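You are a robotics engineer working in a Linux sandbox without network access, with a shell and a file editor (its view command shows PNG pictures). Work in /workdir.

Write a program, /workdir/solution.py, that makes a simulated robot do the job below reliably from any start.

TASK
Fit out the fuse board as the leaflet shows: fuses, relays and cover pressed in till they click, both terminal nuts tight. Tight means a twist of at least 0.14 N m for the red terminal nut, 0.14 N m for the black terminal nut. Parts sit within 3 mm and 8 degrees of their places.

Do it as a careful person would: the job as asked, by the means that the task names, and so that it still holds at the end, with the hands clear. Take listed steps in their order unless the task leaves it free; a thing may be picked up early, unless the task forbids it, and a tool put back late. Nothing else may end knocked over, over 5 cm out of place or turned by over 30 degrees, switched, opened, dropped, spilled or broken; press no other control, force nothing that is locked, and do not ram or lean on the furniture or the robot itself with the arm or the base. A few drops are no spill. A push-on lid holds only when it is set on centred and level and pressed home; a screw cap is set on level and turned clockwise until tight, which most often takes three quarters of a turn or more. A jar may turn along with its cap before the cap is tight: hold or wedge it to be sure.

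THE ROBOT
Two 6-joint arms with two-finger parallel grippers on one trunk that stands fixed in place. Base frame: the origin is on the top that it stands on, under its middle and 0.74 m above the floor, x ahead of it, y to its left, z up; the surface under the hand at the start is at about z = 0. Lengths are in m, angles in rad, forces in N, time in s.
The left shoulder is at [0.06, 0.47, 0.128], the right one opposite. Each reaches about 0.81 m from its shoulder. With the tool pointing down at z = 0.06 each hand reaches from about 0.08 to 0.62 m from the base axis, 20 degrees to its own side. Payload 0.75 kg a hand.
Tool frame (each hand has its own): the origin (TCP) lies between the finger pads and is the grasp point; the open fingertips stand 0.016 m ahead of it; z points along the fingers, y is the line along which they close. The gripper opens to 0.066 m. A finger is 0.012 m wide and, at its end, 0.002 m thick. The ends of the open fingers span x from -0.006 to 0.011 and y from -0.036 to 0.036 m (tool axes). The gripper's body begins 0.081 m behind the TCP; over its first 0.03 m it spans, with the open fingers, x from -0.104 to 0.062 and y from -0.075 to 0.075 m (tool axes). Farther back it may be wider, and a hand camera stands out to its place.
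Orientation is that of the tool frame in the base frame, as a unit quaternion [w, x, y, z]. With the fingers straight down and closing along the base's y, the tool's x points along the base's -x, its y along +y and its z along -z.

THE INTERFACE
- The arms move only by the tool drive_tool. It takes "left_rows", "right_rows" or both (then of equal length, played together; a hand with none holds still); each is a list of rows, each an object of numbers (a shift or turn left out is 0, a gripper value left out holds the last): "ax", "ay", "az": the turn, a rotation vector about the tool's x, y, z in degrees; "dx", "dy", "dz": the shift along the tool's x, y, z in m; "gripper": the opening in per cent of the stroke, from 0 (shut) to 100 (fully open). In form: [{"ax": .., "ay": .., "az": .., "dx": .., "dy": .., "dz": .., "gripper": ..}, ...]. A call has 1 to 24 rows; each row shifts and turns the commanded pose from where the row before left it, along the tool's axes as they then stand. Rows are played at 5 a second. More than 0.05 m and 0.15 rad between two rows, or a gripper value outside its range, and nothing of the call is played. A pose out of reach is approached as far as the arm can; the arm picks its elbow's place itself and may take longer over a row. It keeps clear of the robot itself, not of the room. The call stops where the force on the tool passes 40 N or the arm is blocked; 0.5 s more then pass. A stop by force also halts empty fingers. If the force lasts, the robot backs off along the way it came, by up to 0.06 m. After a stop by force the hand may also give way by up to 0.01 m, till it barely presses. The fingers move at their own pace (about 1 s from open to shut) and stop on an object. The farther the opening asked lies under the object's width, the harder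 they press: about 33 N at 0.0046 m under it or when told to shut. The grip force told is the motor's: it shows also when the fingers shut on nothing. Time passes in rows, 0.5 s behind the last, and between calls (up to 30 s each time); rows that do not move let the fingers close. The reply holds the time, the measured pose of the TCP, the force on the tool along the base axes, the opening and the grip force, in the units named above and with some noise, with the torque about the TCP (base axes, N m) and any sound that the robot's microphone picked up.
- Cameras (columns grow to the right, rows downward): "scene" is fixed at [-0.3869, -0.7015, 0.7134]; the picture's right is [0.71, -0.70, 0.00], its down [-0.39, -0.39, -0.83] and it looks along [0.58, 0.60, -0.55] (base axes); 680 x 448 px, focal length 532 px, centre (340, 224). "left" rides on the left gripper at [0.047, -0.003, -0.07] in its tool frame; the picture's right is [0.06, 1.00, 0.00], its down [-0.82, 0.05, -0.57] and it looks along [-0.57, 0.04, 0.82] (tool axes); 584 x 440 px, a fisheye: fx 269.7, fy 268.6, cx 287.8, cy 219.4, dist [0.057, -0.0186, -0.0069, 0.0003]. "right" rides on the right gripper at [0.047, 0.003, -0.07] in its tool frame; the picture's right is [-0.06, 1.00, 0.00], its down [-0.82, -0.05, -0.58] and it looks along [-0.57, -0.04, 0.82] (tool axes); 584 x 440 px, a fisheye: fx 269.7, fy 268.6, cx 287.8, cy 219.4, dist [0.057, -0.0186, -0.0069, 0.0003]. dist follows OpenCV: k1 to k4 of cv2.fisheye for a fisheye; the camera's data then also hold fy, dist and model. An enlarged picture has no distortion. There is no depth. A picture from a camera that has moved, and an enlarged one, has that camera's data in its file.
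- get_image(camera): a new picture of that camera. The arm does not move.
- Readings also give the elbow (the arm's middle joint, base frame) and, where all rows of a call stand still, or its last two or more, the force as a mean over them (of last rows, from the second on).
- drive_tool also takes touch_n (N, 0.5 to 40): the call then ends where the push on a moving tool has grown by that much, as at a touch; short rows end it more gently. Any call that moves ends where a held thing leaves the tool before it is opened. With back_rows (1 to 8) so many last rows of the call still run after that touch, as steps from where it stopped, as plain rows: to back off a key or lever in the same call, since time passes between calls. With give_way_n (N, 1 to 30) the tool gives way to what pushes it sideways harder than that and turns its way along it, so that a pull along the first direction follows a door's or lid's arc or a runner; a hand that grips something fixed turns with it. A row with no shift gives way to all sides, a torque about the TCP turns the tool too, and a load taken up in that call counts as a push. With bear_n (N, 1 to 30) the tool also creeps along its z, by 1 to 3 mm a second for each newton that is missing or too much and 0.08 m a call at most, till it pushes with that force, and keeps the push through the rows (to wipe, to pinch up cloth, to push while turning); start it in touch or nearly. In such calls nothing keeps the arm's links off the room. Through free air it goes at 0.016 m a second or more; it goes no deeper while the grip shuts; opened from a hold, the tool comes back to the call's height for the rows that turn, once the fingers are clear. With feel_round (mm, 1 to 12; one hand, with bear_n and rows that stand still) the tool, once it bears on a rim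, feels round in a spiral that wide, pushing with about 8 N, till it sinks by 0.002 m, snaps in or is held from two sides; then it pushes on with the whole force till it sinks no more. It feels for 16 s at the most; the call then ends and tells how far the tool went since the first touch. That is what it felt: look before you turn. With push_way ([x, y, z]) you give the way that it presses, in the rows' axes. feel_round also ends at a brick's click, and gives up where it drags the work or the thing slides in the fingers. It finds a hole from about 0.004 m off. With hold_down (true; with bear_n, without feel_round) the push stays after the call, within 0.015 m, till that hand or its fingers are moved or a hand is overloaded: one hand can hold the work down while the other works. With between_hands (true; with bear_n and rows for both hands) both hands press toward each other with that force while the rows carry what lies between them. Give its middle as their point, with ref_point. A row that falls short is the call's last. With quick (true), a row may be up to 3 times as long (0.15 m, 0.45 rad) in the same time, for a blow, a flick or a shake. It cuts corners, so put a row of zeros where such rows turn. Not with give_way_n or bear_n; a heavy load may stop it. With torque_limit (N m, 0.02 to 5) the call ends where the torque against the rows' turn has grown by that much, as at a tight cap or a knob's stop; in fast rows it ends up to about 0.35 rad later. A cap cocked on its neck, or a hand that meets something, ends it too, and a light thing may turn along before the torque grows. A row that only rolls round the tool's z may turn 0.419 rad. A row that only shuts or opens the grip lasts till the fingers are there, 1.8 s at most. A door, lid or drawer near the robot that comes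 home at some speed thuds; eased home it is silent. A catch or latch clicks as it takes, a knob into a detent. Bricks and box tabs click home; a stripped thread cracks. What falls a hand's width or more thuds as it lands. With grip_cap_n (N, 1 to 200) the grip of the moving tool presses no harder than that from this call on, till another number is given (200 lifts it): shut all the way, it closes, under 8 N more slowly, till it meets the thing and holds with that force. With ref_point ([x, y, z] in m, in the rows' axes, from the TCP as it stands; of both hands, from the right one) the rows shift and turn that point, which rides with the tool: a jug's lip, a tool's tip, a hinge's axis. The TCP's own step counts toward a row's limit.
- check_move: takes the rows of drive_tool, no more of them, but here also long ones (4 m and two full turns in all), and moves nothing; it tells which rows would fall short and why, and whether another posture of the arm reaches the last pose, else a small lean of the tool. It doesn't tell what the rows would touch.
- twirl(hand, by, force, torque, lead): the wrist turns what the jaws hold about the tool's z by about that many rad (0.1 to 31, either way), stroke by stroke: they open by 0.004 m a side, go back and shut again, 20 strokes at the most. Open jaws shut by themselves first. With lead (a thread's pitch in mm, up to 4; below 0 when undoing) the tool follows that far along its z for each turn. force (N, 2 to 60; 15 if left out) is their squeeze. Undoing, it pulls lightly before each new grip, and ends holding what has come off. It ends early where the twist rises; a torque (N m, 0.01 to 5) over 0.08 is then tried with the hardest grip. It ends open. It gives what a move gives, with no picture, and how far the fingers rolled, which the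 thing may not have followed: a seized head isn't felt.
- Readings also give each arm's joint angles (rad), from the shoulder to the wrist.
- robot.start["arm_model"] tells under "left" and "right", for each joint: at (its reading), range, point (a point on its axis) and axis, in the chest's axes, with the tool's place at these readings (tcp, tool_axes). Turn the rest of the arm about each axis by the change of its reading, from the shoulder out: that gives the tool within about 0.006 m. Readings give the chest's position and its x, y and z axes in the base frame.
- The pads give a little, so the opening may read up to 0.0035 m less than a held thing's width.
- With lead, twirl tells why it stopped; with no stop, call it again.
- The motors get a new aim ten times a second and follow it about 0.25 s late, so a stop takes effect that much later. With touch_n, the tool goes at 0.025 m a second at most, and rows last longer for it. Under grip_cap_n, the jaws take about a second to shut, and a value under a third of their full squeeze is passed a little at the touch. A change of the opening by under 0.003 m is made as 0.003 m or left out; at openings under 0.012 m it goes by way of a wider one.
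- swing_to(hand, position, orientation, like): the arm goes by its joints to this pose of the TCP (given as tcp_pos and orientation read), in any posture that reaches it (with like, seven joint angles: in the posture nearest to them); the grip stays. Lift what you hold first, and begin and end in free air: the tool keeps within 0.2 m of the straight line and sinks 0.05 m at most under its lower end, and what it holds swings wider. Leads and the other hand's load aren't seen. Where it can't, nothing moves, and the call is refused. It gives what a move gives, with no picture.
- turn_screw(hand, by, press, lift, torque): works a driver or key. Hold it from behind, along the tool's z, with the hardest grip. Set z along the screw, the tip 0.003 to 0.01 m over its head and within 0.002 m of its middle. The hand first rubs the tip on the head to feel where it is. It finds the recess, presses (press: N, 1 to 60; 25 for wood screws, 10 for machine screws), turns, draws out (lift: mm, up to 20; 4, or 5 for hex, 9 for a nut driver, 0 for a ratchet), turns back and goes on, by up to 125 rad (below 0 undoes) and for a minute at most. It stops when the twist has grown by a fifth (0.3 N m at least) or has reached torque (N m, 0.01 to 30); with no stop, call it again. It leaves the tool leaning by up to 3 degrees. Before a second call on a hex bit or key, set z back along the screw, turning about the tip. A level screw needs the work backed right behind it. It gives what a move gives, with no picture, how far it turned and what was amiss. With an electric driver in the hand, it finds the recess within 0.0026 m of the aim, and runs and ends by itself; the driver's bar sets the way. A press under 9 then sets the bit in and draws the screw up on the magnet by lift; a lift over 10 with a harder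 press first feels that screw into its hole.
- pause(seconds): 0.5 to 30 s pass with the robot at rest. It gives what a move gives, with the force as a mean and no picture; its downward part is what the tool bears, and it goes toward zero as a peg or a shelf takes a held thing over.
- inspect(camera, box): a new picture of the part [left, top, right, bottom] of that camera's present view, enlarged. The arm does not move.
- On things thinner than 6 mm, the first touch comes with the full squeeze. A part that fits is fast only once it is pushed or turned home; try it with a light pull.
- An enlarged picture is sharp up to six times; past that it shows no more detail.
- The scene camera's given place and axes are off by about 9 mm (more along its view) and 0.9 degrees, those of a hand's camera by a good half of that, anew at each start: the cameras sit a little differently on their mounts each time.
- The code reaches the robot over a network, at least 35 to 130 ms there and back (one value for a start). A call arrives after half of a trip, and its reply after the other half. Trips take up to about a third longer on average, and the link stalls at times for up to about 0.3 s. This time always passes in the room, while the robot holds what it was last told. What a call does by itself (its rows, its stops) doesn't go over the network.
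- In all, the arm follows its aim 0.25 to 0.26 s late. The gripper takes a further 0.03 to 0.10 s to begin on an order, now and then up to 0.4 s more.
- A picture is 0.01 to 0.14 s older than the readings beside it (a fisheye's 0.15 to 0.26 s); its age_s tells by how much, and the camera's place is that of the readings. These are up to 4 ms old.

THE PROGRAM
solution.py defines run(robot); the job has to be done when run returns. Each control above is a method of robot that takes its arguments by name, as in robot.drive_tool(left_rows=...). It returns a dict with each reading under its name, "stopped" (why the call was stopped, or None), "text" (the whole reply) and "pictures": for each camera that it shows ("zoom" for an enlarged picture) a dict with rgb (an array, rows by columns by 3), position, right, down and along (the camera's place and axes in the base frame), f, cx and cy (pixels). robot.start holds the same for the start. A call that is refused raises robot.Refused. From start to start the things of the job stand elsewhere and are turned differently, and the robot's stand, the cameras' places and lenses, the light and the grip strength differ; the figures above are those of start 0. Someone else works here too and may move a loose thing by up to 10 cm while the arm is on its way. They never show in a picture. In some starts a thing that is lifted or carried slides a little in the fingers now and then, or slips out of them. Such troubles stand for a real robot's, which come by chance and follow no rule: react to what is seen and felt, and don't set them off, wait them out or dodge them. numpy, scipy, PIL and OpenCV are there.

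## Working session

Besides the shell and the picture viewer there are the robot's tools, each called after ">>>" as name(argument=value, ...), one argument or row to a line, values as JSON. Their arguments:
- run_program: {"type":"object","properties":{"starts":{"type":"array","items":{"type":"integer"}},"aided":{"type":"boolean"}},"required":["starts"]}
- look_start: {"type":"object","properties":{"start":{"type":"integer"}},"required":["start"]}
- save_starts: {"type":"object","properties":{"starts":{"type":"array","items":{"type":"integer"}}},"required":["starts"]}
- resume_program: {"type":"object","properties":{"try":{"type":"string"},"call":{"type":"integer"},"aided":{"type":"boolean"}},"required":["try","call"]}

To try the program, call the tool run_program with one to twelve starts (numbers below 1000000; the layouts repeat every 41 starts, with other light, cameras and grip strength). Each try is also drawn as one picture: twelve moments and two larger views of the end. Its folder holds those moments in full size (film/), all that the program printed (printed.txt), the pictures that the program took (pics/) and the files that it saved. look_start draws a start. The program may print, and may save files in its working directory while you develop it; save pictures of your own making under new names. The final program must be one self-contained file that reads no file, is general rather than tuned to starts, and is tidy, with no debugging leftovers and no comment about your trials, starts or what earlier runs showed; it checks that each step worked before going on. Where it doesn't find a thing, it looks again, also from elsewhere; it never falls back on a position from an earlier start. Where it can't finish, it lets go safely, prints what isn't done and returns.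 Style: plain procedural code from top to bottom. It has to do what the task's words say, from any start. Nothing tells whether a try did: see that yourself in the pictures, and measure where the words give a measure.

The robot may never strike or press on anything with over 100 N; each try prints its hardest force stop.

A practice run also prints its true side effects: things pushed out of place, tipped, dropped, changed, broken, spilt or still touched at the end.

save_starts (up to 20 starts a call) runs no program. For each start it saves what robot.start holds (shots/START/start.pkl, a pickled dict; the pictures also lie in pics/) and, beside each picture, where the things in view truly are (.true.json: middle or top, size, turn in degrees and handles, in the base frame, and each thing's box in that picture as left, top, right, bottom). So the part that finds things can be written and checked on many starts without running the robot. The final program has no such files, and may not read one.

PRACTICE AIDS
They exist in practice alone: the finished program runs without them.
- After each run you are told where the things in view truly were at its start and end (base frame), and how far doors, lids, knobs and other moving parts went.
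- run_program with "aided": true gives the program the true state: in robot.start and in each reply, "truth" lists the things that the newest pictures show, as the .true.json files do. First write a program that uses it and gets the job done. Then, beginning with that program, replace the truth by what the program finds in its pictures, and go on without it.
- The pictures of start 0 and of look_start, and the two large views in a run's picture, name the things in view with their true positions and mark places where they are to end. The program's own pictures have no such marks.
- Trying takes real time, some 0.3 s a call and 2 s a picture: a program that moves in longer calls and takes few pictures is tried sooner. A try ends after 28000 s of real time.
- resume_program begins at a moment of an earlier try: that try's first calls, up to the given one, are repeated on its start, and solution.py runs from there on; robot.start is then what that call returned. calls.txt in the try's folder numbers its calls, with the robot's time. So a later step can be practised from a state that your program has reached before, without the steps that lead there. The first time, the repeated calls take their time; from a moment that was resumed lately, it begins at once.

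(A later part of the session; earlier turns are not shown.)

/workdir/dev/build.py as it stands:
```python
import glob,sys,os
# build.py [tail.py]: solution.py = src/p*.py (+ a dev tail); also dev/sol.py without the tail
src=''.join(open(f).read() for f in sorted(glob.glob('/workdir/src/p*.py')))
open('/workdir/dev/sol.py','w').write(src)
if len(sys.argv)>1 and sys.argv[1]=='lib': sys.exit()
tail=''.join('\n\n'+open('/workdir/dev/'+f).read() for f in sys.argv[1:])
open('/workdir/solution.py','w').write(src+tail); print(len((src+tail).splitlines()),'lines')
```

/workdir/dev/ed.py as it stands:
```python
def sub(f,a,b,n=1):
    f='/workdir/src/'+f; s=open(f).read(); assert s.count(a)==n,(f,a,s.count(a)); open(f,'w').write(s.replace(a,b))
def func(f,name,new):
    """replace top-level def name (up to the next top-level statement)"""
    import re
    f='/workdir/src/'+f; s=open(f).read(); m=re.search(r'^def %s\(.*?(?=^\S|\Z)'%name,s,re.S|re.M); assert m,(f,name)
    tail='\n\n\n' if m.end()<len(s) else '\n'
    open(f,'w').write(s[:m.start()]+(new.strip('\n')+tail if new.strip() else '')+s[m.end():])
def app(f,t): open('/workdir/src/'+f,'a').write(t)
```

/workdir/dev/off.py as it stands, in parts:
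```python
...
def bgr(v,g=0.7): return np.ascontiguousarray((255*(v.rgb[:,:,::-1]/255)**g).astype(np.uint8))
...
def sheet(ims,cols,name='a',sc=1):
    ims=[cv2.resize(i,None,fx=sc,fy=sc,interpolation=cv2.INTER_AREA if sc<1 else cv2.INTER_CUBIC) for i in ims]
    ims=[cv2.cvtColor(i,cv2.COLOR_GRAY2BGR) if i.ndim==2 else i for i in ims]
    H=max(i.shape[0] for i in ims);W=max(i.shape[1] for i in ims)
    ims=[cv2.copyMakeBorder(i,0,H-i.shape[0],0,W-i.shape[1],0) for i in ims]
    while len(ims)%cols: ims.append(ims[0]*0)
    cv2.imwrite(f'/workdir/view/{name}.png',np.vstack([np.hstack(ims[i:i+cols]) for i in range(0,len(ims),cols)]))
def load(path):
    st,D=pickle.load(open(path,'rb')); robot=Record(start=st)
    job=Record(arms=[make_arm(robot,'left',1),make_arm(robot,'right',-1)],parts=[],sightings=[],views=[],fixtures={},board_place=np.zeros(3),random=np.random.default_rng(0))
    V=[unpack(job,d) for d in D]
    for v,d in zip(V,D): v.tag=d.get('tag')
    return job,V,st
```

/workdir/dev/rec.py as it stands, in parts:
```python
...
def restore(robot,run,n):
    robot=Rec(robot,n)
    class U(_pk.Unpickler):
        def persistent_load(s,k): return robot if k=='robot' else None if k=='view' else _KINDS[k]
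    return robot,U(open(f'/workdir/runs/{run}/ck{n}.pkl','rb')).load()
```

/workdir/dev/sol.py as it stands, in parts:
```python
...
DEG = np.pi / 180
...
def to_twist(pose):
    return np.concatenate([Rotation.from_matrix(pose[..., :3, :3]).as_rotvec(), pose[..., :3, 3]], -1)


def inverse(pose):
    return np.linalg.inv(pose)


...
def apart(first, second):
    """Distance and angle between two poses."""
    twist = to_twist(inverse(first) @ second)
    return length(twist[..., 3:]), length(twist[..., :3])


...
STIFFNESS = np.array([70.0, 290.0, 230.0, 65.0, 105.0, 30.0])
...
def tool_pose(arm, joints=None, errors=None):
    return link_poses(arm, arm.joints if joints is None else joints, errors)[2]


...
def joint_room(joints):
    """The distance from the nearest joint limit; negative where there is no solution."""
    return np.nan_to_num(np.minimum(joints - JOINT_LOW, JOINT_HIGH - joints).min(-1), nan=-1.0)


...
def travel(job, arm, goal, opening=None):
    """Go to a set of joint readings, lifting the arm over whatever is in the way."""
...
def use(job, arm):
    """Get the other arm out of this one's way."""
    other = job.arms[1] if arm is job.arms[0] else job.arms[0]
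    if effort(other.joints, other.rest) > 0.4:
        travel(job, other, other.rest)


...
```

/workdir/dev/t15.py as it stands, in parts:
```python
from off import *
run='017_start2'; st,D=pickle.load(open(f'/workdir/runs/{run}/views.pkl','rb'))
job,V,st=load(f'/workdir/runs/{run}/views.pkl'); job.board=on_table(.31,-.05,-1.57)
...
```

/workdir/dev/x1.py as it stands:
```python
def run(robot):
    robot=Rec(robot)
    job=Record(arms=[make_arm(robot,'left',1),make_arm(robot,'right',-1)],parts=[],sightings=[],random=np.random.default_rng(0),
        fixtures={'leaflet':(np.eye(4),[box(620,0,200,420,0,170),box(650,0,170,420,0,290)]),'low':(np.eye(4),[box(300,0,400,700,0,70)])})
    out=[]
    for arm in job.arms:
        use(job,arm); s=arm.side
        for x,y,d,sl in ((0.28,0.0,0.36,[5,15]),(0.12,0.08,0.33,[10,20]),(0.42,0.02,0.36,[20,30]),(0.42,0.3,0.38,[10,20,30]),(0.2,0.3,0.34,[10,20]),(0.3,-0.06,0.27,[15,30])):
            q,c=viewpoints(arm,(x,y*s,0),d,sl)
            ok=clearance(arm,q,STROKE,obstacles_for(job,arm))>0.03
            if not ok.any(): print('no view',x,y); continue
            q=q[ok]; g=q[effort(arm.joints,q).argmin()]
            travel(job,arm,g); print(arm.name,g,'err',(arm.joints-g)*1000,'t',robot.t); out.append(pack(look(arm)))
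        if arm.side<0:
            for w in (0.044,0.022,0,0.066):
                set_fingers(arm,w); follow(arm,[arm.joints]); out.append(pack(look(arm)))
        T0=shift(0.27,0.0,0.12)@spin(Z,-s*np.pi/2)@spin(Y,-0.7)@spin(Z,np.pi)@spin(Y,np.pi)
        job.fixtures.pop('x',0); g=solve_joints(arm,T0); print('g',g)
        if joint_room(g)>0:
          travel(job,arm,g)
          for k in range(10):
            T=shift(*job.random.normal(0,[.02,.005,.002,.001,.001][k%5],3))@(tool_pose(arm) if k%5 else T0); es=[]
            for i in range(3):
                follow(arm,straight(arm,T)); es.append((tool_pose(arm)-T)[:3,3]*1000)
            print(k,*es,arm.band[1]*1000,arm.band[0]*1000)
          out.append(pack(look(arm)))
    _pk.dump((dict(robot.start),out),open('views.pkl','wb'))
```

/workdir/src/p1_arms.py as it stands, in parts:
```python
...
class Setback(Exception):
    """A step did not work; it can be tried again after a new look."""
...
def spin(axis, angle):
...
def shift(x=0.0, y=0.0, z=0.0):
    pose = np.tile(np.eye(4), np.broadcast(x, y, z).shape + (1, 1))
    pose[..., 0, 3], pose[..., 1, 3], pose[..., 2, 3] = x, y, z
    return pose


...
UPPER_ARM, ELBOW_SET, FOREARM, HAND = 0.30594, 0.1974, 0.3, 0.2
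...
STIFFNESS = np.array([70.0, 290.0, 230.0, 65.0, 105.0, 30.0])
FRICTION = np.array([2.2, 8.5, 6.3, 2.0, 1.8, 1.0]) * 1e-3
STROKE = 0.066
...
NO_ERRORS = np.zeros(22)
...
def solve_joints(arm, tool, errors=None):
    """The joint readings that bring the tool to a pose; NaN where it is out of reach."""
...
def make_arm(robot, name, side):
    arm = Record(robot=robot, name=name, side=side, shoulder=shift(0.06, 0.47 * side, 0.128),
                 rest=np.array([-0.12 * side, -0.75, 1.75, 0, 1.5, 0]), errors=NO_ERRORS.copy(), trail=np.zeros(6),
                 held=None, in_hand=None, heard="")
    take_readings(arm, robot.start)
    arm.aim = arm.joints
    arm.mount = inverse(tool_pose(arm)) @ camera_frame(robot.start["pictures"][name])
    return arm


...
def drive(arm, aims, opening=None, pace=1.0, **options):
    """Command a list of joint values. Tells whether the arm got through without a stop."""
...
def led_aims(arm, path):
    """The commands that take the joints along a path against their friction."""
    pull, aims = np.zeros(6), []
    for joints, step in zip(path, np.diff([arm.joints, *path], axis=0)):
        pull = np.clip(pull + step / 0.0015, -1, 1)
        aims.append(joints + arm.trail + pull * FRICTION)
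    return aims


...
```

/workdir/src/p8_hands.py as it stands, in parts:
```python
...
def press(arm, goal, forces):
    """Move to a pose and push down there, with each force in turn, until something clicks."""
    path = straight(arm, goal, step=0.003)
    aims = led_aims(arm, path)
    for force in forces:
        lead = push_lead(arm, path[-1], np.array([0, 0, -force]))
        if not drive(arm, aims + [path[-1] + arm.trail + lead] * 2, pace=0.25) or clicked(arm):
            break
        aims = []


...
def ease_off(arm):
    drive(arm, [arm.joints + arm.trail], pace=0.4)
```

>>> run_program(
  starts=[2,3],
)

```text
start 2: the program ran to its end; ended at 359 s after 214 calls; force stops 0; side effects: fb nut1 is still touched; picture: runs/023_start2/film.png
truly, at the start (base frame, m): blue fuse middle [0.428, 0.028, 0.005], turned -107.0 degrees; red fuse middle [0.081, 0.185, 0.005], turned -2.0 degrees; orange fuse middle [0.176, 0.08, 0.005], turned 170.0 degrees; green fuse middle [0.394, 0.171, 0.005], turned 35.0 degrees; yellow fuse middle [0.24, 0.312, 0.007], turned -69.0 degrees; green fuse middle [0.125, -0.007, 0.005], turned -37.0 degrees; yellow fuse middle [0.435, 0.158, 0.005], turned 99.0 degrees; orange fuse middle [0.493, 0.338, 0.005], turned 21.0 degrees; black relay middle [0.18, 0.254, 0.018], turned 135.0 degrees; cream relay middle [0.332, 0.374, 0.018], turned 4.0 degrees; red terminal nut middle [0.154, -0.154, 0.008], turned 97.0 degrees; black terminal nut middle [0.212, -0.12, 0.008], turned 136.0 degrees; fuse cover middle [0.385, -0.37, 0.033], turned -24.0 degrees; leaflet middle [0.567, 0.01, 0.133], turned -91.0 degrees
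truly, at the end (base frame, m): blue fuse middle [0.334, 0.056, 0.043], turned -90.0 degrees; red fuse middle [0.081, 0.185, 0.005], turned -2.0 degrees; orange fuse middle [0.176, 0.08, 0.005], turned 170.0 degrees; green fuse middle [0.394, 0.171, 0.005], turned 35.0 degrees; yellow fuse middle [0.24, 0.312, 0.007], turned -69.0 degrees; green fuse middle [0.125, -0.007, 0.005], turned -37.0 degrees; yellow fuse middle [0.435, 0.158, 0.005], turned 99.0 degrees; orange fuse middle [0.493, 0.338, 0.005], turned 21.0 degrees; black relay middle [0.336, -0.09, 0.044], turned -89.0 degrees; cream relay middle [0.284, -0.09, 0.044], turned 89.0 degrees; red terminal nut middle [0.154, -0.154, 0.008], turned 97.0 degrees; black terminal nut middle [0.274, -0.16, 0.051], turned 46.0 degrees; fuse cover middle [0.31, -0.022, 0.053], turned 90.0 degrees; leaflet middle [0.567, 0.01, 0.133], turned -91.0 degrees
1] [-5.5  8.9 11.8] None []
  18 [ 0.04 -0.14 -0.23 -0.2   1.03 -1.63] [  4.2 -10.6  18.5] None ['snap']
  24 [ 0.04 -0.14 -0.24 -0.2   1.03 -1.73] [ 2.4 -6.  21.8] None ['snap']
  30 [-0.03 -0.05 -0.09 -0.23  1.01 -2.01] [  5.  -15.2  31.7] None ['snap']
['snap']
CK 134 
exam black [179.58 253.13  18.22] 0.11619661612802396 244.4
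plan True left 3.2 [177.28  -0.    31.26  -7.71   0.    12.41] 0.034 0.1
  inhand 145 0.79 [-0.35 -0.73  0.23  0.46 -0.15 -0.3 ]
  inhand 147 0.53 [-0.33  0.03  0.12 -0.24 -0.08 -0.45]
  inhand 149 0.58 [-0.56 -4.92 -0.53  0.74 -0.09  0.72]
lined [-0.07  0.17 -0.25 -0.18  0.44 17.68] [-0.16  0.2  -0.06  0.79  0.39  0.29]
CK 151 
  0.0125 [-0.21  0.24  0.15 -0.07  0.55  6.27] [  8.7 -15.    4.5] None []
  0.0085 [-0.02  0.08 -0.1  -0.12  0.54  6.2 ] [ 10.3 -16.    3.8] None []
  0.0045 [ 0.06 -0.   -0.1   0.21  0.65  6.12] [  8.6 -13.7   5.1] None []
  0.0005 [ 0.22 -0.33 -0.13  0.72  0.34  6.15] [  7.3 -12.4   5.4] None []
  6 [ 0.27 -0.59  0.08  0.8   0.23  5.98] [-3.8  6.4  7.6] None []
  12 [ 0.27 -0.59  0.08  0.91  0.23  5.88] [-0.3  2.3 13.6] None []
  18 [ 0.43 -0.6   0.09  0.82  0.27  5.72] [-5.9 10.7 17. ] None []
  24 [ 0.28 -0.26 -0.02 -0.28 -0.35  3.47] [  4.7 -11.   29.2] None []
  30 [ 0.06 -0.01 -0.25 -0.15 -2.06 -2.28] [-6.   7.4 21.3] None ['snap']
['snap']
CK 165 
exam clear [ 384.28 -371.23   56.56] 1.0 288.3
plan True right 2.5 [-180.01    0.      0.     -4.5     0.     12.3 ] 0.026000000000000006 0.1
  inhand 178 1.0 [ 0.09 -0.2  -0.22  0.2   0.03  0.4 ]
  inhand 181 1.0 [ 0.06  0.16 -0.01  0.22 -0.12 -0.03]
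  inhand 183 0.98 [-0.01 -0.07  0.02  0.1   0.04 -0.07]
lined [ 0.24  0.07 -0.2  -0.92  0.68  9.36] [0. 0. 0. 0. 0. 0.]
CK 187 
  0.003 [-0.1   0.06  0.16  0.13 -0.36  3.23] [-5.1 -8.  -3.3] None []
  6 [ 0.07  0.07  0.01 -0.58  0.06  0.65] [1.9 4.8 5.8] None []
  12 [ 0.14  0.15  0.02 -0.69  0.07  0.15] [ 0.4  3.  10.1] None []
  18 [ 0.06  0.23  0.02 -1.51  0.44 -0.97] [ 1.7  1.6 14.3] None ['snap']
  24 [ 0.22  0.24  0.02 -1.61  0.38 -1.06] [ 4.4  8.5 21.8] None ['snap']
  30 [ 0.22  0.24  0.02 -1.71  0.38 -1.06] [ 5.  10.6 29.9] None ['snap']
['snap']
CK 198 
exam black [ 212.18 -117.49    8.29] 0.2 330.5
plan True right 2.0 [-180.01    0.      0.     -4.5     0.     10.3 ] 0.0356 9.1
  inhand 209 0.5 [ 0.69 10.04 -0.37  3.85  0.05  0.21]
  inhand 211 None [ 0. -0. -0.  0.  0.  0.]
  inhand 213 None [ 0. -0. -0.  0.  0.  0.]
lined [-0.07  0.13  0.17 -0.13  0.07 15.63] [ 0.  0.  0. -0.  0.  0.]
CK 214

start 3: the program ran to its end; ended at 241 s after 142 calls; force stops 0; side effects: fb relay0 is still touched; picture: runs/023_start3/film.png
truly, at the start (base frame, m): blue fuse middle [0.134, 0.153, 0.005], turned -48.0 degrees; red fuse middle [0.467, 0.369, 0.005], turned -85.0 degrees; orange fuse middle [0.477, 0.187, 0.005], turned 149.0 degrees; green fuse middle [0.254, 0.377, 0.005], turned -71.0 degrees; yellow fuse middle [0.486, 0.256, 0.005], turned -20.0 degrees; green fuse middle [0.252, 0.023, 0.005], turned -177.0 degrees; yellow fuse middle [0.492, 0.482, 0.005], turned -23.0 degrees; orange fuse middle [0.24, 0.276, 0.005], turned 77.0 degrees; black relay middle [0.355, 0.566, 0.018], turned 106.0 degrees; cream relay middle [0.17, 0.368, 0.018], turned -6.0 degrees; red terminal nut middle [0.446, -0.086, 0.008], turned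 75.0 degrees; black terminal nut middle [0.205, 0.143, 0.008], turned 133.0 degrees; fuse cover middle [0.103, -0.266, 0.033], turned 149.0 degrees
truly, at the end (base frame, m): blue fuse middle [0.384, 0.206, 0.043], turned -90.0 degrees; red fuse middle [0.467, 0.369, 0.005], turned -85.0 degrees; orange fuse middle [0.477, 0.187, 0.005], turned 149.0 degrees; green fuse middle [0.254, 0.377, 0.005], turned -71.0 degrees; yellow fuse middle [0.486, 0.256, 0.005], turned -20.0 degrees; green fuse middle [0.252, 0.023, 0.005], turned -177.0 degrees; yellow fuse middle [0.492, 0.482, 0.005], turned -23.0 degrees; orange fuse middle [0.24, 0.276, 0.005], turned 77.0 degrees; black relay middle [0.391, 0.059, 0.061], turned 91.0 degrees; cream relay middle [0.334, 0.06, 0.046], turned 90.0 degrees; red terminal nut middle [0.446, -0.086, 0.008], turned 75.0 degrees; black terminal nut middle [0.205, 0.143, 0.008], turned 133.0 degrees; fuse cover middle [0.103, -0.266, 0.033], turned 149.0 degrees; leaflet middle [0.639, 0.151, 0.133], turned -85.0 degrees
[-0.06  1.31  0.15  0.1  -0.14 -0.19]
  inhand 66 0.95 [-0.2  -0.04  0.    0.11 -0.12 -0.22]
lined [-0.07  0.03  0.18  0.37  0.06 14.93] [ 0.03 -0.05 -0.   -0.69  0.86  0.21]
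CK 67 
  0.0095 [ 0.21 -0.26  0.06  0.92 -0.07 11.03] [ 0.9 -0.5  1.2] None []
  0.0055 [ 0.23 -0.5  -0.05  0.91 -0.03  6.81] [ 0.2 -0.6  3.5] None []
  0.0015 [ 0.11 -0.06  0.07  0.92 -0.05  4.93] [-6.   3.1  7.9] None []
  6 [ 0.16 -0.22 -0.37  1.24  0.11  0.58] [-1.3  1.  11.6] None ['snap']
  12 [ 0.16  0.04 -0.12  1.22  0.13 -0.16] [ 0.5 -0.3 14.2] None ['snap']
  18 [ 0.1   0.03  0.03  1.14  0.26 -0.45] [ 4.3  0.6 22.5] None ['snap']
  24 [ 0.12 -0.05  0.2   1.11  0.3  -0.61] [ 5.  -2.3 24. ] None ['snap']
  30 [ 0.26  0.55  0.08  0.34  0.39 -1.96] [ 3.4 -3.2 26.3] None ['snap']
['snap']
CK 80 
exam cream [169.1  369.67  22.74] 0.24141359753493968 165.5
plan True left 3.0 [179.33  -0.    15.69  -5.26   0.    12.58] 0.034 0.2
  inhand 94 0.84 [ 0.64 -0.45 -0.06 -0.31 -0.05 -0.84]
  inhand 96 0.8 [-0.4   0.04  0.23  0.01  0.04  0.47]
  inhand 98 0.84 [-0.16 -0.52  0.43 -0.01 -0.07  0.16]
lined [-0.4   0.67  0.52 -1.91  3.   23.4 ] [-0.01 -0.16 -0.05  0.01  0.26  1.04]
CK 102 
  0.0125 [-0.16  0.09  0.23 -0.91  3.01 19.59] [-0.7  0.4  0.3] None []
  0.0085 [-0.17  0.08  0.2  -0.57  3.16 16.4 ] [-0.8  2.4 -1.3] None []
  0.0045 [-0.18  0.23  0.16 -0.68  2.31 11.63] [-1.9  2.  -0.8] None []
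  0.0005 [-0.44  0.29  0.08 -1.69  0.93  6.12] [-3.6  4.5 -2.2] None []
  6 [-0.38  0.2   0.31 -1.92  0.94  4.73] [-1.7  1.9  4.4] None []
  12 [-0.38  0.2   0.31 -1.92  0.94  4.73] [-2.2  1.9  9. ] None []
  18 [-0.3   0.29  0.31 -1.85  0.9   4.64] [ 1.2 -2.4 15.4] None []
  24 [-0.3   0.28  0.4  -1.84  0.9   4.45] [ 0.  -1.4 19.1] None []
  30 [-0.3   0.28  0.4  -1.64  0.9   4.35] [ 3.3 -7.1 25.3] None []
[]
CK 116 
exam black [353.03 570.16  19.78] 0.1653668807389984 210.6
plan True left 2.4 [-180.01    0.      0.     -4.5     0.     13.3 ] 0.034 0.1
  inhand 130 0.85 [ 0.36  0.08 -0.28  0.72  0.01  0.46]
  inhand 132 0.61 [-0.03 -0.73  0.25 -0.08  0.03 -0.24]
  inhand 134 0.53 [-0.23  0.29 -0.04  0.07 -0.01  0.1 ]
lined [-0.09  0.06  1.6  -0.15 -4.91 26.42] [-0.32  0.08 -0.1  -0.91  0.16  1.55]
CK 138 
  0.0125 [-0.23  0.36  0.36 -1.15 -5.51 25.06] [ 2.  -3.  -0.2] None []
  0.0085 [-0.14  0.28  0.33 -0.34 -4.68 22.86] [-4.9  6.4 -3. ] None []
  0.0045 [-0.47  0.45  0.55 -1.14 -6.   20.47] [ 4.1 -5.6  1. ] None []
  0.0005 [-0.38  0.69  0.55 -0.83 -5.21 15.69] [ 2.4 -3.9  0.9] None []
blocked
```

```bash
cd /workdir; sed -n '131,142p' runs/023_start3/log.txt | cut -c1-330; echo; sed -n '146,153p' runs/023_start2/log.txt | cut -c1-200; python3 - <<'E'
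import sys; sys.path.insert(0,'dev')
from off import *
for r in ('023_start3','023_start2'):
    st,D=pickle.load(open(f'/workdir/runs/{r}/views.pkl','rb'))
    for i,d in enumerate(D):
        if d['tag']=='line_up': print(r,i,d['n'],d['held'],d['joints'],joint_room(d['joints']).round(2))
E
```

```text
131 228.9 drive_tool left travel<fetch<run {'left_rows': 18} [0.3933, 0.0583, 0.0935] [-4.4, 5.1, -2.0] [-0.14, -0.11, 0.0] 0.0208 []
132 228.9 get_image left look<look<line_up<fetch<run {'camera': 'left'}     
133 230.5 drive_tool left glide<line_up<fetch<run {'left_rows': 4} [0.3896, 0.056, 0.0903] [5.2, -5.0, -1.8] [0.2, 0.05, -0.01] 0.0208 []
134 230.5 get_image left look<look<line_up<fetch<run {'camera': 'left'}     
135 231.9 drive_tool left glide<line_up<fetch<run {'left_rows': 3} [0.3893, 0.0543, 0.0916] [9.0, -10.9, 0.2] [0.19, 0.07, -0.02] 0.0208 []
136 233.2 drive_tool left glide<line_up<fetch<run {'left_rows': 3} [0.3893, 0.0543, 0.0918] [4.4, -5.9, -1.0] [0.21, 0.07, -0.03] 0.0208 []
137 234.4 drive_tool left glide<line_up<fetch<run {'left_rows': 3} [0.389, 0.0544, 0.092] [2.3, -2.7, -2.6] [-0.03, 0.02, 0.02] 0.0208 []
138 235.6 drive_tool left glide<line_up<fetch<run {'left_rows': 3} [0.3884, 0.0548, 0.0906] [0.9, -0.1, -3.2] [-0.2, -0.05, 0.01] 0.0208 []
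139 237.0 drive_tool left glide<run<_run_code {'left_rows': 4} [0.3889, 0.0539, 0.0893] [2.0, -3.0, -0.2] [-0.09, 0.08, 0.05] 0.0208 []
140 238.4 drive_tool left glide<run<_run_code {'left_rows': 4} [0.3881, 0.0547, 0.0871] [-4.9, 6.4, -3.0] [-0.13, -0.14, 0.01] 0.0208 []
141 239.8 drive_tool left glide<run<_run_code {'left_rows': 4} [0.3894, 0.054, 0.0847] [4.1, -5.6, 1.0] [0.14, 0.07, -0.06] 0.0208 []
142 241.3 drive_tool left glide<run<_run_code {'left_rows': 4} [0.3887, 0.0544, 0.08] [2.4, -3.9, 0.9] [0.16, 0.09, -0.02] 0.0208 []

146 258.6 drive_tool left travel<fetch<run {'left_rows': 23} [0.3381, -0.0822, 0.1022] [-2.8, 4.7, -1.6] [-0.11, -0.13, 0.07] 0.0209 []
147 258.6 get_image left look<look<line_up<fetch<run {'camera': 'left'}     
148 260.2 drive_tool left glide<line_up<fetch<run {'left_rows': 4} [0.3395, -0.0826, 0.0918] [3.3, -5.2, 2.0] [0.14, 0.1, -0.03] 0.0209 []
149 260.2 get_image left look<look<line_up<fetch<run {'camera': 'left'}     
150 261.7 drive_tool left glide<line_up<fetch<run {'left_rows': 4} [0.3357, -0.083, 0.0838] [-8.1, 14.0, -2.4] [-0.19, -0.04, 0.03] 0.0209 []
151 262.9 drive_tool left glide<line_up<fetch<run {'left_rows': 3} [0.3376, -0.0831, 0.0845] [-8.6, 15.6, -2.8] [-0.19, -0.03, 0.05] 0.0209 []
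152 264.1 drive_tool left glide<run<_run_code {'left_rows': 3} [0.3378, -0.0832, 0.0731] [8.7, -15.0, 4.5] [0.16, 0.02, -0.03] 0.0209 []
153 265.2 drive_tool left glide<run<_run_code {'left_rows': 3} [0.3378, -0.0831, 0.073] [10.3, -16.0, 3.8] [0.13, 0.04, -0.04] 0.0209 []
023_start3 22 64 ('blue', 'fuse') [-0.31  0.1   2.08 -0.99  0.88 -1.37] 0.58
023_start3 23 66 ('blue', 'fuse') [-0.3   0.15  2.11 -1.05  0.86 -1.29] 0.56
023_start3 30 96 ('cream', 'relay') [-0.9   0.4   1.44 -0.17  1.19 -2.52] 0.43
023_start3 31 98 ('cream', 'relay') [-0.9   0.4   1.47 -0.18  1.15 -2.51] 0.44
023_start3 38 132 ('black', 'relay') [-0.88  0.68  1.   -0.03  1.49  0.6 ] 0.44
023_start3 39 134 ('black', 'relay') [-0.88  0.65  1.06 -0.05  1.42  0.6 ] 0.47
023_start2 25 80 ('blue', 'fuse') [-0.74  0.22  1.91 -0.98  0.65 -1.69] 0.35
023_start2 26 82 ('blue', 'fuse') [-0.73  0.26  1.93 -1.07  0.62 -1.58] 0.32
023_start2 33 114 ('cream', 'relay') [-1.14  0.9   0.58 -0.13  1.51 -2.74] 0.21
023_start2 34 116 ('cream', 'relay') [-1.14  0.9   0.63 -0.13  1.48 -2.72] 0.22
023_start2 41 147 ('black', 'relay') [-1.03  0.82  0.75 -0.24  1.28 -2.6 ] 0.3
023_start2 42 149 ('black', 'relay') [-1.03  0.82  0.79 -0.23  1.24 -2.59] 0.3
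023_start2 49 181 ('clear', 'cover') [ 1.07  0.58  1.07  0.03  1.48 -0.55] 0.54
023_start2 50 183 ('clear', 'cover') [ 1.06  0.59  1.11  0.03  1.43 -0.55] 0.53
023_start2 57 211 ('black', 'terminal nut') [ 1.02  0.27  1.71 -0.04  1.31 -0.58] 0.81
023_start2 58 213 ('black', 'terminal nut') [ 1.02  0.29  1.74 -0.04  1.27 -0.58] 0.83
```

```bash
cd /workdir; for s in 2 3; do grep -v get_image runs/023_start$s/log.txt | grep -v '\[\]$' | cut -c1-400; done; cd dev; python3 - <<'E'
from off import *
import io
class U(pickle.Unpickler):
    def persistent_load(s,k): return k
for r in ('023_start3','023_start2'):
  for f in sorted(glob.glob(f'/workdir/runs/{r}/ck*.pkl'),key=lambda f:int(f.split('ck')[-1][:-4])):
    j=U(open(f,'rb')).load(); print(r,f.split('/')[-1],j.arms[0].trail*1000,j.arms[1].trail*1000)
E
```

```text
91 184.9 drive_tool left run<_run_code<_run_module_as_main {'left_rows': 2} [0.3443, 0.0723, 0.0656] [-2.4, 2.4, 18.1] [-0.36, 0.21, -0.15] 0.0279 ['heard: snap']
127 230.3 drive_tool left run<_run_code<_run_module_as_main {'left_rows': 2} [0.2834, -0.0854, 0.0637] [4.2, -10.6, 18.5] [0.1, -0.02, 0.01] 0.0209 ['heard: snap']
160 272.7 drive_tool left run<_run_code<_run_module_as_main {'left_rows': 2} [0.3353, -0.083, 0.0645] [-6.0, 7.4, 21.3] [-0.27, -0.32, 0.01] 0.0209 ['heard: snap']
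191 318.9 drive_tool right run<_run_code<_run_module_as_main {'right_rows': 2} [0.3081, -0.0158, 0.0897] [1.7, 1.6, 14.3] [-0.03, -0.2, -0.03] 0.0134 ['heard: snap']
71 150.1 drive_tool left run<_run_code<_run_module_as_main {'left_rows': 2} [0.3926, 0.2283, 0.0642] [-1.3, 1.0, 11.6] [-0.13, 0.17, -0.19] 0.0278 ['heard: snap']
023_start3 ck46.pkl [-4.23  2.66 -6.91  7.83  4.22 -4.29] [-12.5    7.91  -7.88  10.58   2.14  -6.08]
023_start3 ck67.pkl [-3.66 -3.59  2.21 -5.61 -2.34  4.07] [-12.5    7.91  -7.88  10.58   2.14  -6.08]
023_start3 ck80.pkl [-1.13 -6.99  0.68 -2.2   0.81  0.66] [-12.5    7.91  -7.88  10.58   2.14  -6.08]
023_start3 ck102.pkl [-25.    -5.2   25.   -19.86 -25.    13.95] [-12.5    7.91  -7.88  10.58   2.14  -6.08]
023_start3 ck116.pkl [-25.   -12.99  25.   -19.6  -25.    14.36] [-12.5    7.91  -7.88  10.58   2.14  -6.08]
023_start3 ck138.pkl [-25.   -25.    25.   -12.48 -25.     4.25] [-12.5    7.91  -7.88  10.58   2.14  -6.08]
023_start2 ck25.pkl [-6.56  5.95 -2.    9.24 -1.88 -4.93] [ 25.     9.37  -6.7  -25.    -0.96  16.55]
023_start2 ck86.pkl [  1.71  -4.26   4.7  -11.55   2.69  10.13] [ 25.     9.37  -6.7  -25.    -0.96  16.55]
023_start2 ck99.pkl [  2.49  -2.22   2.52 -12.76  -0.06  12.35] [ 25.     9.37  -6.7  -25.    -0.96  16.55]
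023_start2 ck120.pkl [  0.17 -25.    25.    -9.06 -25.     4.38] [ 25.     9.37  -6.7  -25.    -0.96  16.55]
023_start2 ck134.pkl [  1.59 -22.13  25.    -8.18 -24.06   4.52] [ 25.     9.37  -6.7  -25.    -0.96  16.55]
023_start2 ck151.pkl [ -0.73 -14.4   23.53  -6.89 -16.82   4.41] [ 25.     9.37  -6.7  -25.    -0.96  16.55]
023_start2 ck165.pkl [ -2.55 -18.12  20.43  -8.07 -12.71   2.16] [ 25.     9.37  -6.7  -25.    -0.96  16.55]
023_start2 ck187.pkl [-16.87   2.43   1.62  10.61  -6.49  -6.12] [-3.06 -1.   -0.95  3.27 -0.99 -5.81]
023_start2 ck198.pkl [-16.87   2.43   1.62  10.61  -6.49  -6.12] [-2.95 -7.31 -2.61  3.18 -0.45 -4.11]
023_start2 ck214.pkl [-16.87   2.43   1.62  10.61  -6.49  -6.12] [-2.42  3.52  0.09 -2.55 -1.47  3.04]
```

```bash
cd /workdir/dev; python3 - <<'E'
from ed import *
sub('p1_arms.py',' errors=NO_ERRORS.copy(), trail=np.zeros(6),',' errors=NO_ERRORS.copy(),')
sub('p1_arms.py','aims.append(joints + arm.trail + pull * FRICTION)','aims.append(joints + pull * FRICTION)')
func('p1_arms.py','follow','''
def follow(arm, path, opening=None, pace=1.0, in_air=True):
    """Run along joint readings and come to rest at the last, with the friction's lead taken off.

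    The commanded pose drifts, so in free air the readings tell where it has got to.
    """
    aims = led_aims(arm, path)
    last_step = aims[-1] - (aims[-2] if len(aims) > 1 else arm.aim)
    if np.abs(last_step).max() > 0.06:
        aims.insert(-1, aims[-1] - last_step * 0.03 / np.abs(last_step).max())
    if not drive(arm, aims + [aims[-1], path[-1]], opening, pace):
        raise Setback(f"the {arm.name} arm was stopped: {arm.stopped}")
    if in_air:
        arm.aim = arm.joints + np.clip(0.3 * (path[-1] - arm.joints), -FRICTION / 2, FRICTION / 2)
''')
sub('p8_hands.py','path[-1] + arm.trail + lead','path[-1] + lead')
sub('p8_hands.py','[arm.joints + arm.trail]','[arm.joints]')
E
cat > x9.py <<'E'
def run(robot):
    robot,job=restore(robot,'023_start3',46); R=np.random.default_rng(1); out=[]
    for arm in job.arms: arm.aim=arm.joints
    for k,pos,turn in [(0,(.39,.06,.14),spin(Z,np.pi/2)@spin(Y,np.pi)),(0,(.33,.2,.14),spin(Z,-np.pi/2)@spin(Y,np.pi*.75)),(1,(.3,-.1,.14),spin(Y,np.pi))]:
        arm=job.arms[k]; use(job,arm); T=shift(*pos)@turn
        if joint_room(solve_joints(arm,T))<.05: T=T@spin(Z,np.pi)
        travel(job,arm,solve_joints(arm,T)); q0=solve_joints(arm,T)
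        for i in range(26):
            q,a=arm.joints,arm.aim
            goal=q0+R.uniform(-1,1,6)*[.008,.012,.016,.008,.008,.008] if i%2==0 else goal
            follow(arm,[goal]); out.append((q,a,goal,arm.joints))
    _pk.dump(out,open('fr.pkl','wb'))
E
python3 build.py rec.py x9.py
```

```text
1490 lines
```

>>> resume_program(
  try="023_start3",
  call=46,
)

```text
start 3: the program ran to its end; ended at 226 s after 84 calls; force stops 0; side effects: none; picture: runs/024_start3/film.png
truly, at the start (base frame, m): blue fuse middle [0.134, 0.153, 0.005], turned -48.0 degrees; red fuse middle [0.467, 0.369, 0.005], turned -85.0 degrees; orange fuse middle [0.477, 0.187, 0.005], turned 149.0 degrees; green fuse middle [0.254, 0.377, 0.005], turned -71.0 degrees; yellow fuse middle [0.486, 0.256, 0.005], turned -20.0 degrees; green fuse middle [0.252, 0.023, 0.005], turned -177.0 degrees; yellow fuse middle [0.492, 0.482, 0.005], turned -23.0 degrees; orange fuse middle [0.24, 0.276, 0.005], turned 77.0 degrees; black relay middle [0.355, 0.566, 0.018], turned 106.0 degrees; cream relay middle [0.17, 0.368, 0.018], turned -6.0 degrees; red terminal nut middle [0.446, -0.086, 0.008], turned 75.0 degrees; black terminal nut middle [0.205, 0.143, 0.008], turned 133.0 degrees; fuse cover middle [0.103, -0.266, 0.033], turned 149.0 degrees
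truly, at the end (base frame, m): blue fuse middle [0.134, 0.153, 0.005], turned -48.0 degrees; red fuse middle [0.467, 0.369, 0.005], turned -85.0 degrees; green fuse middle [0.254, 0.377, 0.005], turned -71.0 degrees; yellow fuse middle [0.486, 0.256, 0.005], turned -20.0 degrees; green fuse middle [0.252, 0.023, 0.005], turned -177.0 degrees; yellow fuse middle [0.492, 0.482, 0.005], turned -23.0 degrees; orange fuse middle [0.24, 0.276, 0.005], turned 77.0 degrees; black relay middle [0.355, 0.566, 0.018], turned 106.0 degrees; cream relay middle [0.17, 0.368, 0.018], turned -6.0 degrees; red terminal nut middle [0.446, -0.086, 0.008], turned 75.0 degrees; black terminal nut middle [0.205, 0.143, 0.008], turned 133.0 degrees; fuse cover middle [0.103, -0.266, 0.033], turned 149.0 degrees; leaflet middle [0.639, 0.151, 0.133], turned -85.0 degrees
```

```bash
cd /workdir/dev; python3 - <<'E'
from off import *
O=np.array(pickle.load(open('/workdir/runs/024_start3/fr.pkl','rb')))*1000
np.set_printoptions(precision=1,suppress=True,linewidth=200)
for b in range(3):
    print('block',b,O[26*b,0]/1000)
    for q,a,g,r in O[26*b+2:26*b+16]: print('  '.join('%5.1f>%5.1f'%(x,y) for x,y in zip(g-q,r-g)))
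E
```

```text
block 0 [-0.9  0.6  0.9 -0.   1.6 -2.5]
  4.7> -2.9  -16.9> 16.2   22.6>  5.5  -14.7>  0.4   -1.1> -9.9    2.6> -2.4
  2.9>  2.7  -16.2>  2.0   -5.5>  3.2   -0.4> -0.8    9.9>  0.7    2.4>  0.8
-10.7>  3.4    7.1> -5.8  -11.1>-10.0    7.6> -5.3  -10.7> 12.2   -2.9>  2.1
 -3.4> -3.4    5.8> -4.5   10.0>  1.2    5.3>  3.3  -12.2> -3.6   -2.1> -3.8
  1.4> -1.3   -8.1> 10.6   13.1> -3.6   -6.1>  4.8    9.2>  3.2   13.0> -4.5
  1.3> -0.1  -10.6> -0.9    3.6> 12.7   -4.8>  0.4   -3.2>-14.1    4.5>  3.2
 12.2>  0.6   12.0>-10.5  -19.4> -9.5   -0.4> -0.8    8.9> 12.6   -3.3>  0.4
 -0.6>  0.7   10.5> -1.4    9.5> -5.4    0.8> -1.1  -12.6>  1.4   -0.4>  1.3
 -7.8>  1.9  -13.3> 13.7    8.0> -0.3    9.1> -4.3    5.8> -3.4   -2.1>  2.0
 -1.9>  1.6  -13.7>  0.8    0.3>  2.3    4.3> -1.1    3.4> -2.9   -2.0>  1.4
 -9.2> -1.7    9.1> -8.7   -7.6>  0.3  -10.3>  0.2    3.4>  3.7   -2.5> -0.5
  1.7> -1.4    8.7> -7.3   -0.3>  3.2   -0.2>  2.8   -3.7> -4.3    0.5> -2.6
 10.2>  1.6    0.9> -0.0    9.0>  4.5    4.4>  1.9    2.2> -3.2    1.0> -0.0
 -1.6> -1.6    0.0> -0.5   -4.5> -2.0   -1.9>  2.4    3.2> -0.2    0.0>  2.1
block 1 [-0.4 -0.1  2.2 -1.   0.9  1.6]
  1.1> -0.7  -19.3>  2.0    6.0>  2.7   -2.7>  4.0   -6.5> -1.0    5.6>  1.7
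  0.7>  1.2   -2.0>  2.4   -2.7>  2.8   -4.0>-10.7    1.0>  0.4   -1.7>  6.5
 -3.4>  2.2    0.4> -0.2  -16.6>  0.0    8.1>  2.3   -2.2>  2.6   -4.9> -2.3
 -2.2>  2.6    0.2> -0.1   -0.0> -0.2   -2.3>  1.7   -2.6>  3.5    2.3> -0.4
-12.0> -2.5   11.0> -7.9   -0.3>  1.8    9.8>  3.6    2.7> -4.6    0.6> -0.9
  2.5> -1.9    7.9>  1.5   -1.8> -0.4   -3.6>  1.6    4.6> -0.4    0.9> -1.0
 14.1> -0.9   -1.6>  0.5   14.1> -1.8   -7.8> -1.7   -1.4> -5.8   -2.7>  3.6
  0.9>  2.1   -0.5>  0.8    1.8> -2.2    1.7>  2.2    5.8>  7.9   -3.6> -2.2
 -0.0>  0.1  -10.1>  4.1  -15.5>  6.6   -6.5> -1.1  -12.4> -3.6   11.3> -0.5
 -0.1>  2.4   -4.1> -0.2   -6.6>  4.9    1.1> -7.3    3.6> -1.9    0.5>  8.7
 -7.1>  2.3   -2.5>  0.7   -1.1> -0.1   12.8>  0.2    8.4>  1.4  -13.6> -2.1
 -2.3> -2.0   -0.7> -0.3    0.1> -1.1   -0.2>  2.0   -1.4>  1.0    2.1> -3.5
  0.2> -2.8   17.4> -3.9   12.3> -3.3   -2.9>  6.4   -4.4> -4.0    2.1> -6.5
  2.8>  3.8    3.9>  3.9    3.3> -3.3   -6.4> -2.8    4.0>  7.3    6.5>  7.3
block 2 [1.  0.3 1.5 0.  1.4 1. ]
  6.9> -3.3    0.8> -1.7   12.6>  0.0   -1.2>  1.5    3.6> -0.9   -3.0>  2.3
  3.3> -1.8    1.7> -1.5   -0.0> -0.6   -1.5>  1.4    0.9> -0.4   -2.3> -2.1
 -5.0>  0.5    8.6> -6.7    8.2> -0.2   -0.6>  2.2    4.3>  1.6   -6.8>  0.0
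 -0.5>  1.5    6.7>  2.0    0.2> -1.2   -2.2>  0.8   -1.6> -0.1   -0.0>  2.9
  1.4> -1.1  -13.6> 11.5  -22.5> -6.3    1.4>  0.2    5.4>  0.9   -4.5> -4.5
  1.1> -0.4  -11.5>  3.5    6.3> -3.4   -0.2> -0.9   -0.9>  0.3    4.5> -3.5
  6.3>  0.5   -5.0> -3.6    9.5>  6.0    7.5>  1.1  -15.6> -0.7    3.8>  1.0
 -0.5>  1.2    3.6> -1.6   -6.0> -0.7   -1.1> -0.6    0.7>  2.9   -1.0>  2.2
  2.8> -1.2   -2.7>  1.6   21.2> -0.5   -4.2> -2.6    9.7> -7.6    3.1> -0.8
  1.2> -0.2   -1.6> -0.6    0.5>  1.8    2.6>  2.0    7.6> -0.0    0.8> -0.4
 -9.9> -0.4   12.6> -3.7  -28.1> -4.5   -4.6> -1.7   -6.9> 10.5   -2.1>  1.4
  0.4> -0.5    3.7> -5.7    4.5>  3.0    1.7> -1.8  -10.5> -2.2   -1.4>  0.9
 -3.3>  0.1   -7.2>  7.2   14.2> -2.0    0.8>  5.6    8.9> -5.0    1.1>  0.5
 -0.1>  0.1   -7.2>  2.8    2.0>  1.7   -5.6> -1.8    5.0> -4.1   -0.5> -0.3
```

```bash
cd /workdir/dev; python3 - <<'E'
from off import *
O=np.array(pickle.load(open('/workdir/runs/024_start3/fr.pkl','rb')))
job,V,st=load('/workdir/runs/023_start3/views.pkl'); arm=job.arms[0]
np.set_printoptions(precision=1,suppress=True,linewidth=200)
for b in range(3):
    B=O[26*b:26*b+26]; T=tool_pose(arm,B); c,s=np.cos(B[0,0,0]),np.sin(B[0,0,0]); R=np.array([[c,s,0],[-s,c,0],[0,0,1]])
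    e=(T[:,3,:3,3]-T[:,2,:3,3])@R.T*1000; stp=(T[:,2,:3,3]-T[:,0,:3,3])@R.T*1000; ang=apart(T[:,3],T[:,2])[1]/DEG
    print('block',b,'first rms',np.sqrt((e[0::2]**2).mean(0)),'second',np.sqrt((e[1::2]**2).mean(0)),'ang',ang[0::2].mean().round(2),ang[1::2].mean().round(2))
    for j in (0,1,2):
        d=(B[:,2,j]-B[:,0,j])*1000; r=(B[:,3,j]-B[:,2,j])*1000; pv=np.sign(np.r_[0,d[:-1]]); big=np.abs(d)>2
        print('  joint',j,'short by: reversing %.1f (n%d), same way %.1f'%(np.mean((-r*np.sign(d))[big&(pv!=np.sign(d))]),(big&(pv!=np.sign(d))).sum(),np.mean((-r*np.sign(d))[big&(pv==np.sign(d))])))
E
ls /workdir/dev/fr.py; head -20 /workdir/dev/fr.py; cat /workdir/dev/x2.py
```

```text
block 0 first rms [0.8 0.7 5.5] second [0.7 0.6 1.8] ang 0.42 0.26
  joint 0 short by: reversing 1.1 (n4), same way -1.1
  joint 1 short by: reversing 7.4 (n10), same way 4.0
  joint 2 short by: reversing -2.4 (n15), same way -3.9
block 1 first rms [0.8 0.4 1.8] second [0.4 0.4 0.6] ang 0.32 0.2
  joint 0 short by: reversing 0.7 (n6), same way -0.3
  joint 1 short by: reversing 3.1 (n7), same way 1.0
  joint 2 short by: reversing 1.9 (n9), same way 2.1
block 2 first rms [1.1 0.6 2.7] second [0.6 0.6 1.2] ang 0.35 0.25
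  joint 0 short by: reversing -0.3 (n6), same way 0.7
  joint 1 short by: reversing 6.5 (n10), same way 2.7
  joint 2 short by: reversing -0.6 (n13), same way -0.9
/workdir/dev/fr.py
import pickle,sys,numpy as np
from kin import *
from lib0 import Rq
np.set_printoptions(precision=1,suppress=True,linewidth=170)
def Jac(h,q):
    p,R,pts,ax=fk(h,q,True); return np.array([np.r_[np.cross(a,p-c),a] for c,a in zip(pts,ax)]).T
for s in (0,3):
    log=pickle.load(open(f'/workdir/runs/008_start{s}/fr.pkl','rb'))
    for h in SIDE:
        E=[];T=[];Q=[]
        for hh,qc,r in log:
            if hh!=h: continue
            q=ik(h,r[h+'_tcp_pos'],Rq(r[h+'_orientation']),-1); Q.append(q); E.append(qc-q); T.append(Jac(h,q).T@np.r_[r[h+'_wrist_force'],r[h+'_wrist_torque']])
        E=np.array(E);T=np.array(T);Q=np.array(Q)
        print(s,h,'kp,bias,rms',[tuple(np.round([*np.polyfit(E[:,j],T[:,j],1),np.std(T[:,j]-np.polyval(np.polyfit(E[:,j],T[:,j],1),E[:,j]))],2).tolist()) for j in range(6)])
        print('  up',E[9:13].mean(0)*1000,'down',E[28:35].mean(0)*1000)
        if s==0 and h=='left':
            ls=[l for l in log if l[0]==h]
            for l,e,q in zip(ls,E,Q): print(l[2]['t'],round((l[1]-ls[0][1])[0]*1000),(q-ls[0][1])*1000)
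def run(robot):
    robot=Rec(robot)
    job=Record(arms=[make_arm(robot,'left',1),make_arm(robot,'right',-1)],parts=[],sightings=[],random=np.random.default_rng(0),
        fixtures={'leaflet':(np.eye(4),[box(620,0,200,420,0,170),box(650,0,170,420,0,290)]),'low':(np.eye(4),[box(300,0,400,700,0,70)])})
    arm=job.arms[1]; use(job,arm); g=np.array([1.02,0.24,1.7,0.65,0.7,2.14]); travel(job,arm,g); out=[]
    def step(a,n=4):
        drive(arm,[a]*n); r=robot.log[-1][2]
        out.append((robot.t,a.copy(),arm.joints.copy(),np.r_[r['right_wrist_force'],r['right_wrist_torque']],r['right_joint angles']))
    for k in range(6): step(g)
    for k in range(16): step(g+0.002*(k+1))
    for k in range(24): step(g+0.032-0.002*(k+1))
    for k in range(8): step(g-0.016)
    for k in range(10):
        step(g+0.03*(-1)**k); step(g+0.03*(-1)**k)
    _pk.dump(out,open('steps.pkl','wb'))
```

```bash
cd /workdir/dev; cat > t19.py <<'E'
from off import *
import re
O=np.array(pickle.load(open('/workdir/runs/024_start3/fr.pkl','rb')))
job,V,st=load('/workdir/runs/023_start3/views.pkl'); arm=job.arms[0]
L=[l for l in open('/workdir/runs/024_start3/log.txt') if ' run<' in l]
Wr=np.array([sum([eval(x) for x in re.findall(r'\[[^\]]*\]',l)[1:3]],[]) for l in L]); print(Wr.shape)
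np.set_printoptions(precision=1,suppress=True,linewidth=200)
def lag(q,w):
    T=tool_pose(arm,q); M=to_twist(inverse(T)@tool_pose(arm,q+1e-5*np.eye(6)))/1e-5; R=T[:3,:3]
    return (M[:,3:]@(R.T@w[:3])+M[:,:3]@(R.T@w[3:]))/STIFFNESS
for b in range(3):
    B=O[26*b:26*b+26]; E=-np.array([lag(q,w) for q,w in zip(B[:,3],Wr[26*b:])]); C=B[:,3]+E
    dc=C[1:]-C[:-1]; dm=B[1:,2]-B[1:,1]
    print('block',b,'resid',(dc-dm).std(0)*1000,'vs joints only',(B[1:,3]-B[:-1,3]-dm).std(0)*1000,'mean lag',E.mean(0)*1000)
    Tc=tool_pose(arm,C[1:]); Tm=tool_pose(arm,C[:-1]+dm); print('  cart',(Tc-Tm)[:,:3,3].std(0)*1000,apart(Tc,Tm)[1].mean()/DEG)
    for j in range(6):
        d=B[:,3,j]-B[:,0,j]; f=E[:,j]+np.clip((B[:,2,j]-B[:,0,j])/.0015,-1,1)*FRICTION[j]
        print('   j',j,'lag while moving up %.1f±%.1f down %.1f±%.1f'%(f[d>.002].mean()*1000,f[d>.002].std()*1000,f[d<-.002].mean()*1000,f[d<-.002].std()*1000))
E
python3 t19.py
```

```text
(78, 6)
block 0 resid [ 6.3  8.7 13.7  3.  16.2  2.3] vs joints only [1.7 6.8 6.2 2.2 6.1 2.2] mean lag [ 0.8 -1.1 -1.1 -0.  -0.6 -0. ]
  cart [5.4 4.  8.2] 1.678737980128406
   j 0 lag while moving up 4.6±6.2 down -0.8±2.7
   j 1 lag while moving up 3.3±6.3 down -9.9±3.6
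   j 2 lag while moving up 5.0±9.2 down -8.5±7.3
   j 3 lag while moving up 1.9±1.8 down -2.3±2.6
   j 4 lag while moving up 0.7±12.5 down -4.8±13.9
   j 5 lag while moving up 0.7±0.8 down -0.7±0.8
block 1 resid [7.3 2.8 4.5 5.4 4.  4.4] vs joints only [2.  3.2 2.9 3.9 3.5 4.2] mean lag [-0.1 -1.2 -0.4 -0.7  1.  -0. ]
  cart [3.3 1.7 1.9] 0.6196299318194108
   j 0 lag while moving up 0.9±6.3 down -4.3±1.9
   j 1 lag while moving up 8.2±0.8 down -10.5±0.3
   j 2 lag while moving up 7.5±4.3 down -8.6±1.6
   j 3 lag while moving up 1.5±3.4 down -1.8±2.2
   j 4 lag while moving up 0.5±2.3 down 0.9±3.2
   j 5 lag while moving up 1.6±1.7 down -0.3±1.7
block 2 resid [5.6 4.9 6.3 4.2 7.6 3.2] vs joints only [1.3 4.8 2.9 2.7 4.1 3.1] mean lag [ 1.4 -0.7  1.4  0.4  3.2 -0.2]
  cart [2.5 3.2 3.5] 0.9244108252691238
   j 0 lag while moving up 5.9±3.3 down -2.2±3.7
   j 1 lag while moving up 8.1±1.1 down -9.4±1.6
   j 2 lag while moving up 7.7±5.1 down -4.9±5.3
   j 3 lag while moving up 1.9±2.5 down -1.0±1.0
   j 4 lag while moving up 4.8±6.9 down -0.9±7.0
   j 5 lag while moving up 0.6±1.1 down -1.2±1.3
```

```bash
cd /workdir/dev; python3 - <<'E'
from ed import *
sub('p1_arms.py','FRICTION = np.array([2.2, 8.5, 6.3, 2.0, 1.8, 1.0]) * 1e-3','FRICTION = np.array([2.2, 6.5, 6.3, 2.0, 1.8, 1.0]) * 1e-3')
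sub('p1_arms.py','''        aims.append(joints + pull * FRICTION)''','''        load = 6.0 * np.sin(joints[1] + ELBOW_SET) + 3.2 * np.sin(joints[1] + joints[2])
        aims.append(joints + pull * (FRICTION + 0.001 * abs(load) * np.eye(6)[1]))''')
sub('p1_arms.py','np.clip(0.3 * (path[-1] - arm.joints), -FRICTION / 2, FRICTION / 2)','np.clip(0.2 * (path[-1] - arm.joints), -FRICTION / 2, FRICTION / 2)')
E
python3 build.py lib; cat > t20.py <<'E'
from off import *
ims=[]
for run,ns in (('023_start2',(112,116,143,145,147,149,178,183,207,209,211,213)),):
    st,D=pickle.load(open(f'/workdir/runs/{run}/views.pkl','rb')); job,V,st=load(f'/workdir/runs/{run}/views.pkl')
    print([(d['n'],d['tag']) for d in D if d['tag']!='glance'])
    for n in ns:
        i=np.argmin([abs(d['n']-n) for d in D]); v=V[i]
        im=bgr(v,.6); im=cv2.resize(im,None,fx=.75,fy=.75,interpolation=cv2.INTER_AREA) if 170<n<190 else cv2.resize(im[90:255,185:404],None,fx=2,fy=2,interpolation=cv2.INTER_CUBIC)
        cv2.putText(im,str(D[i]['n']),(5,20),0,.7,(0,255,255),2); ims.append(im)
sheet(ims,4)
E
python3 t20.py
```

```text
[(32, 'pick_up'), (40, 'pick_up'), (42, 'set_down'), (52, 'pick_up'), (59, 'pick_up'), (61, 'set_down'), (72, 'pick_up'), (77, 'pick_up'), (80, 'line_up'), (82, 'line_up'), (95, 'run'), (99, 'run'), (105, 'pick_up'), (112, 'pick_up'), (114, 'line_up'), (116, 'line_up'), (130, 'run'), (134, 'run'), (140, 'pick_up'), (145, 'pick_up'), (147, 'line_up'), (149, 'line_up'), (161, 'run'), (165, 'run'), (172, 'pick_up'), (178, 'pick_up'), (181, 'line_up'), (183, 'line_up'), (194, 'run'), (198, 'run'), (204, 'pick_up'), (209, 'pick_up'), (211, 'line_up'), (213, 'line_up')]
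```

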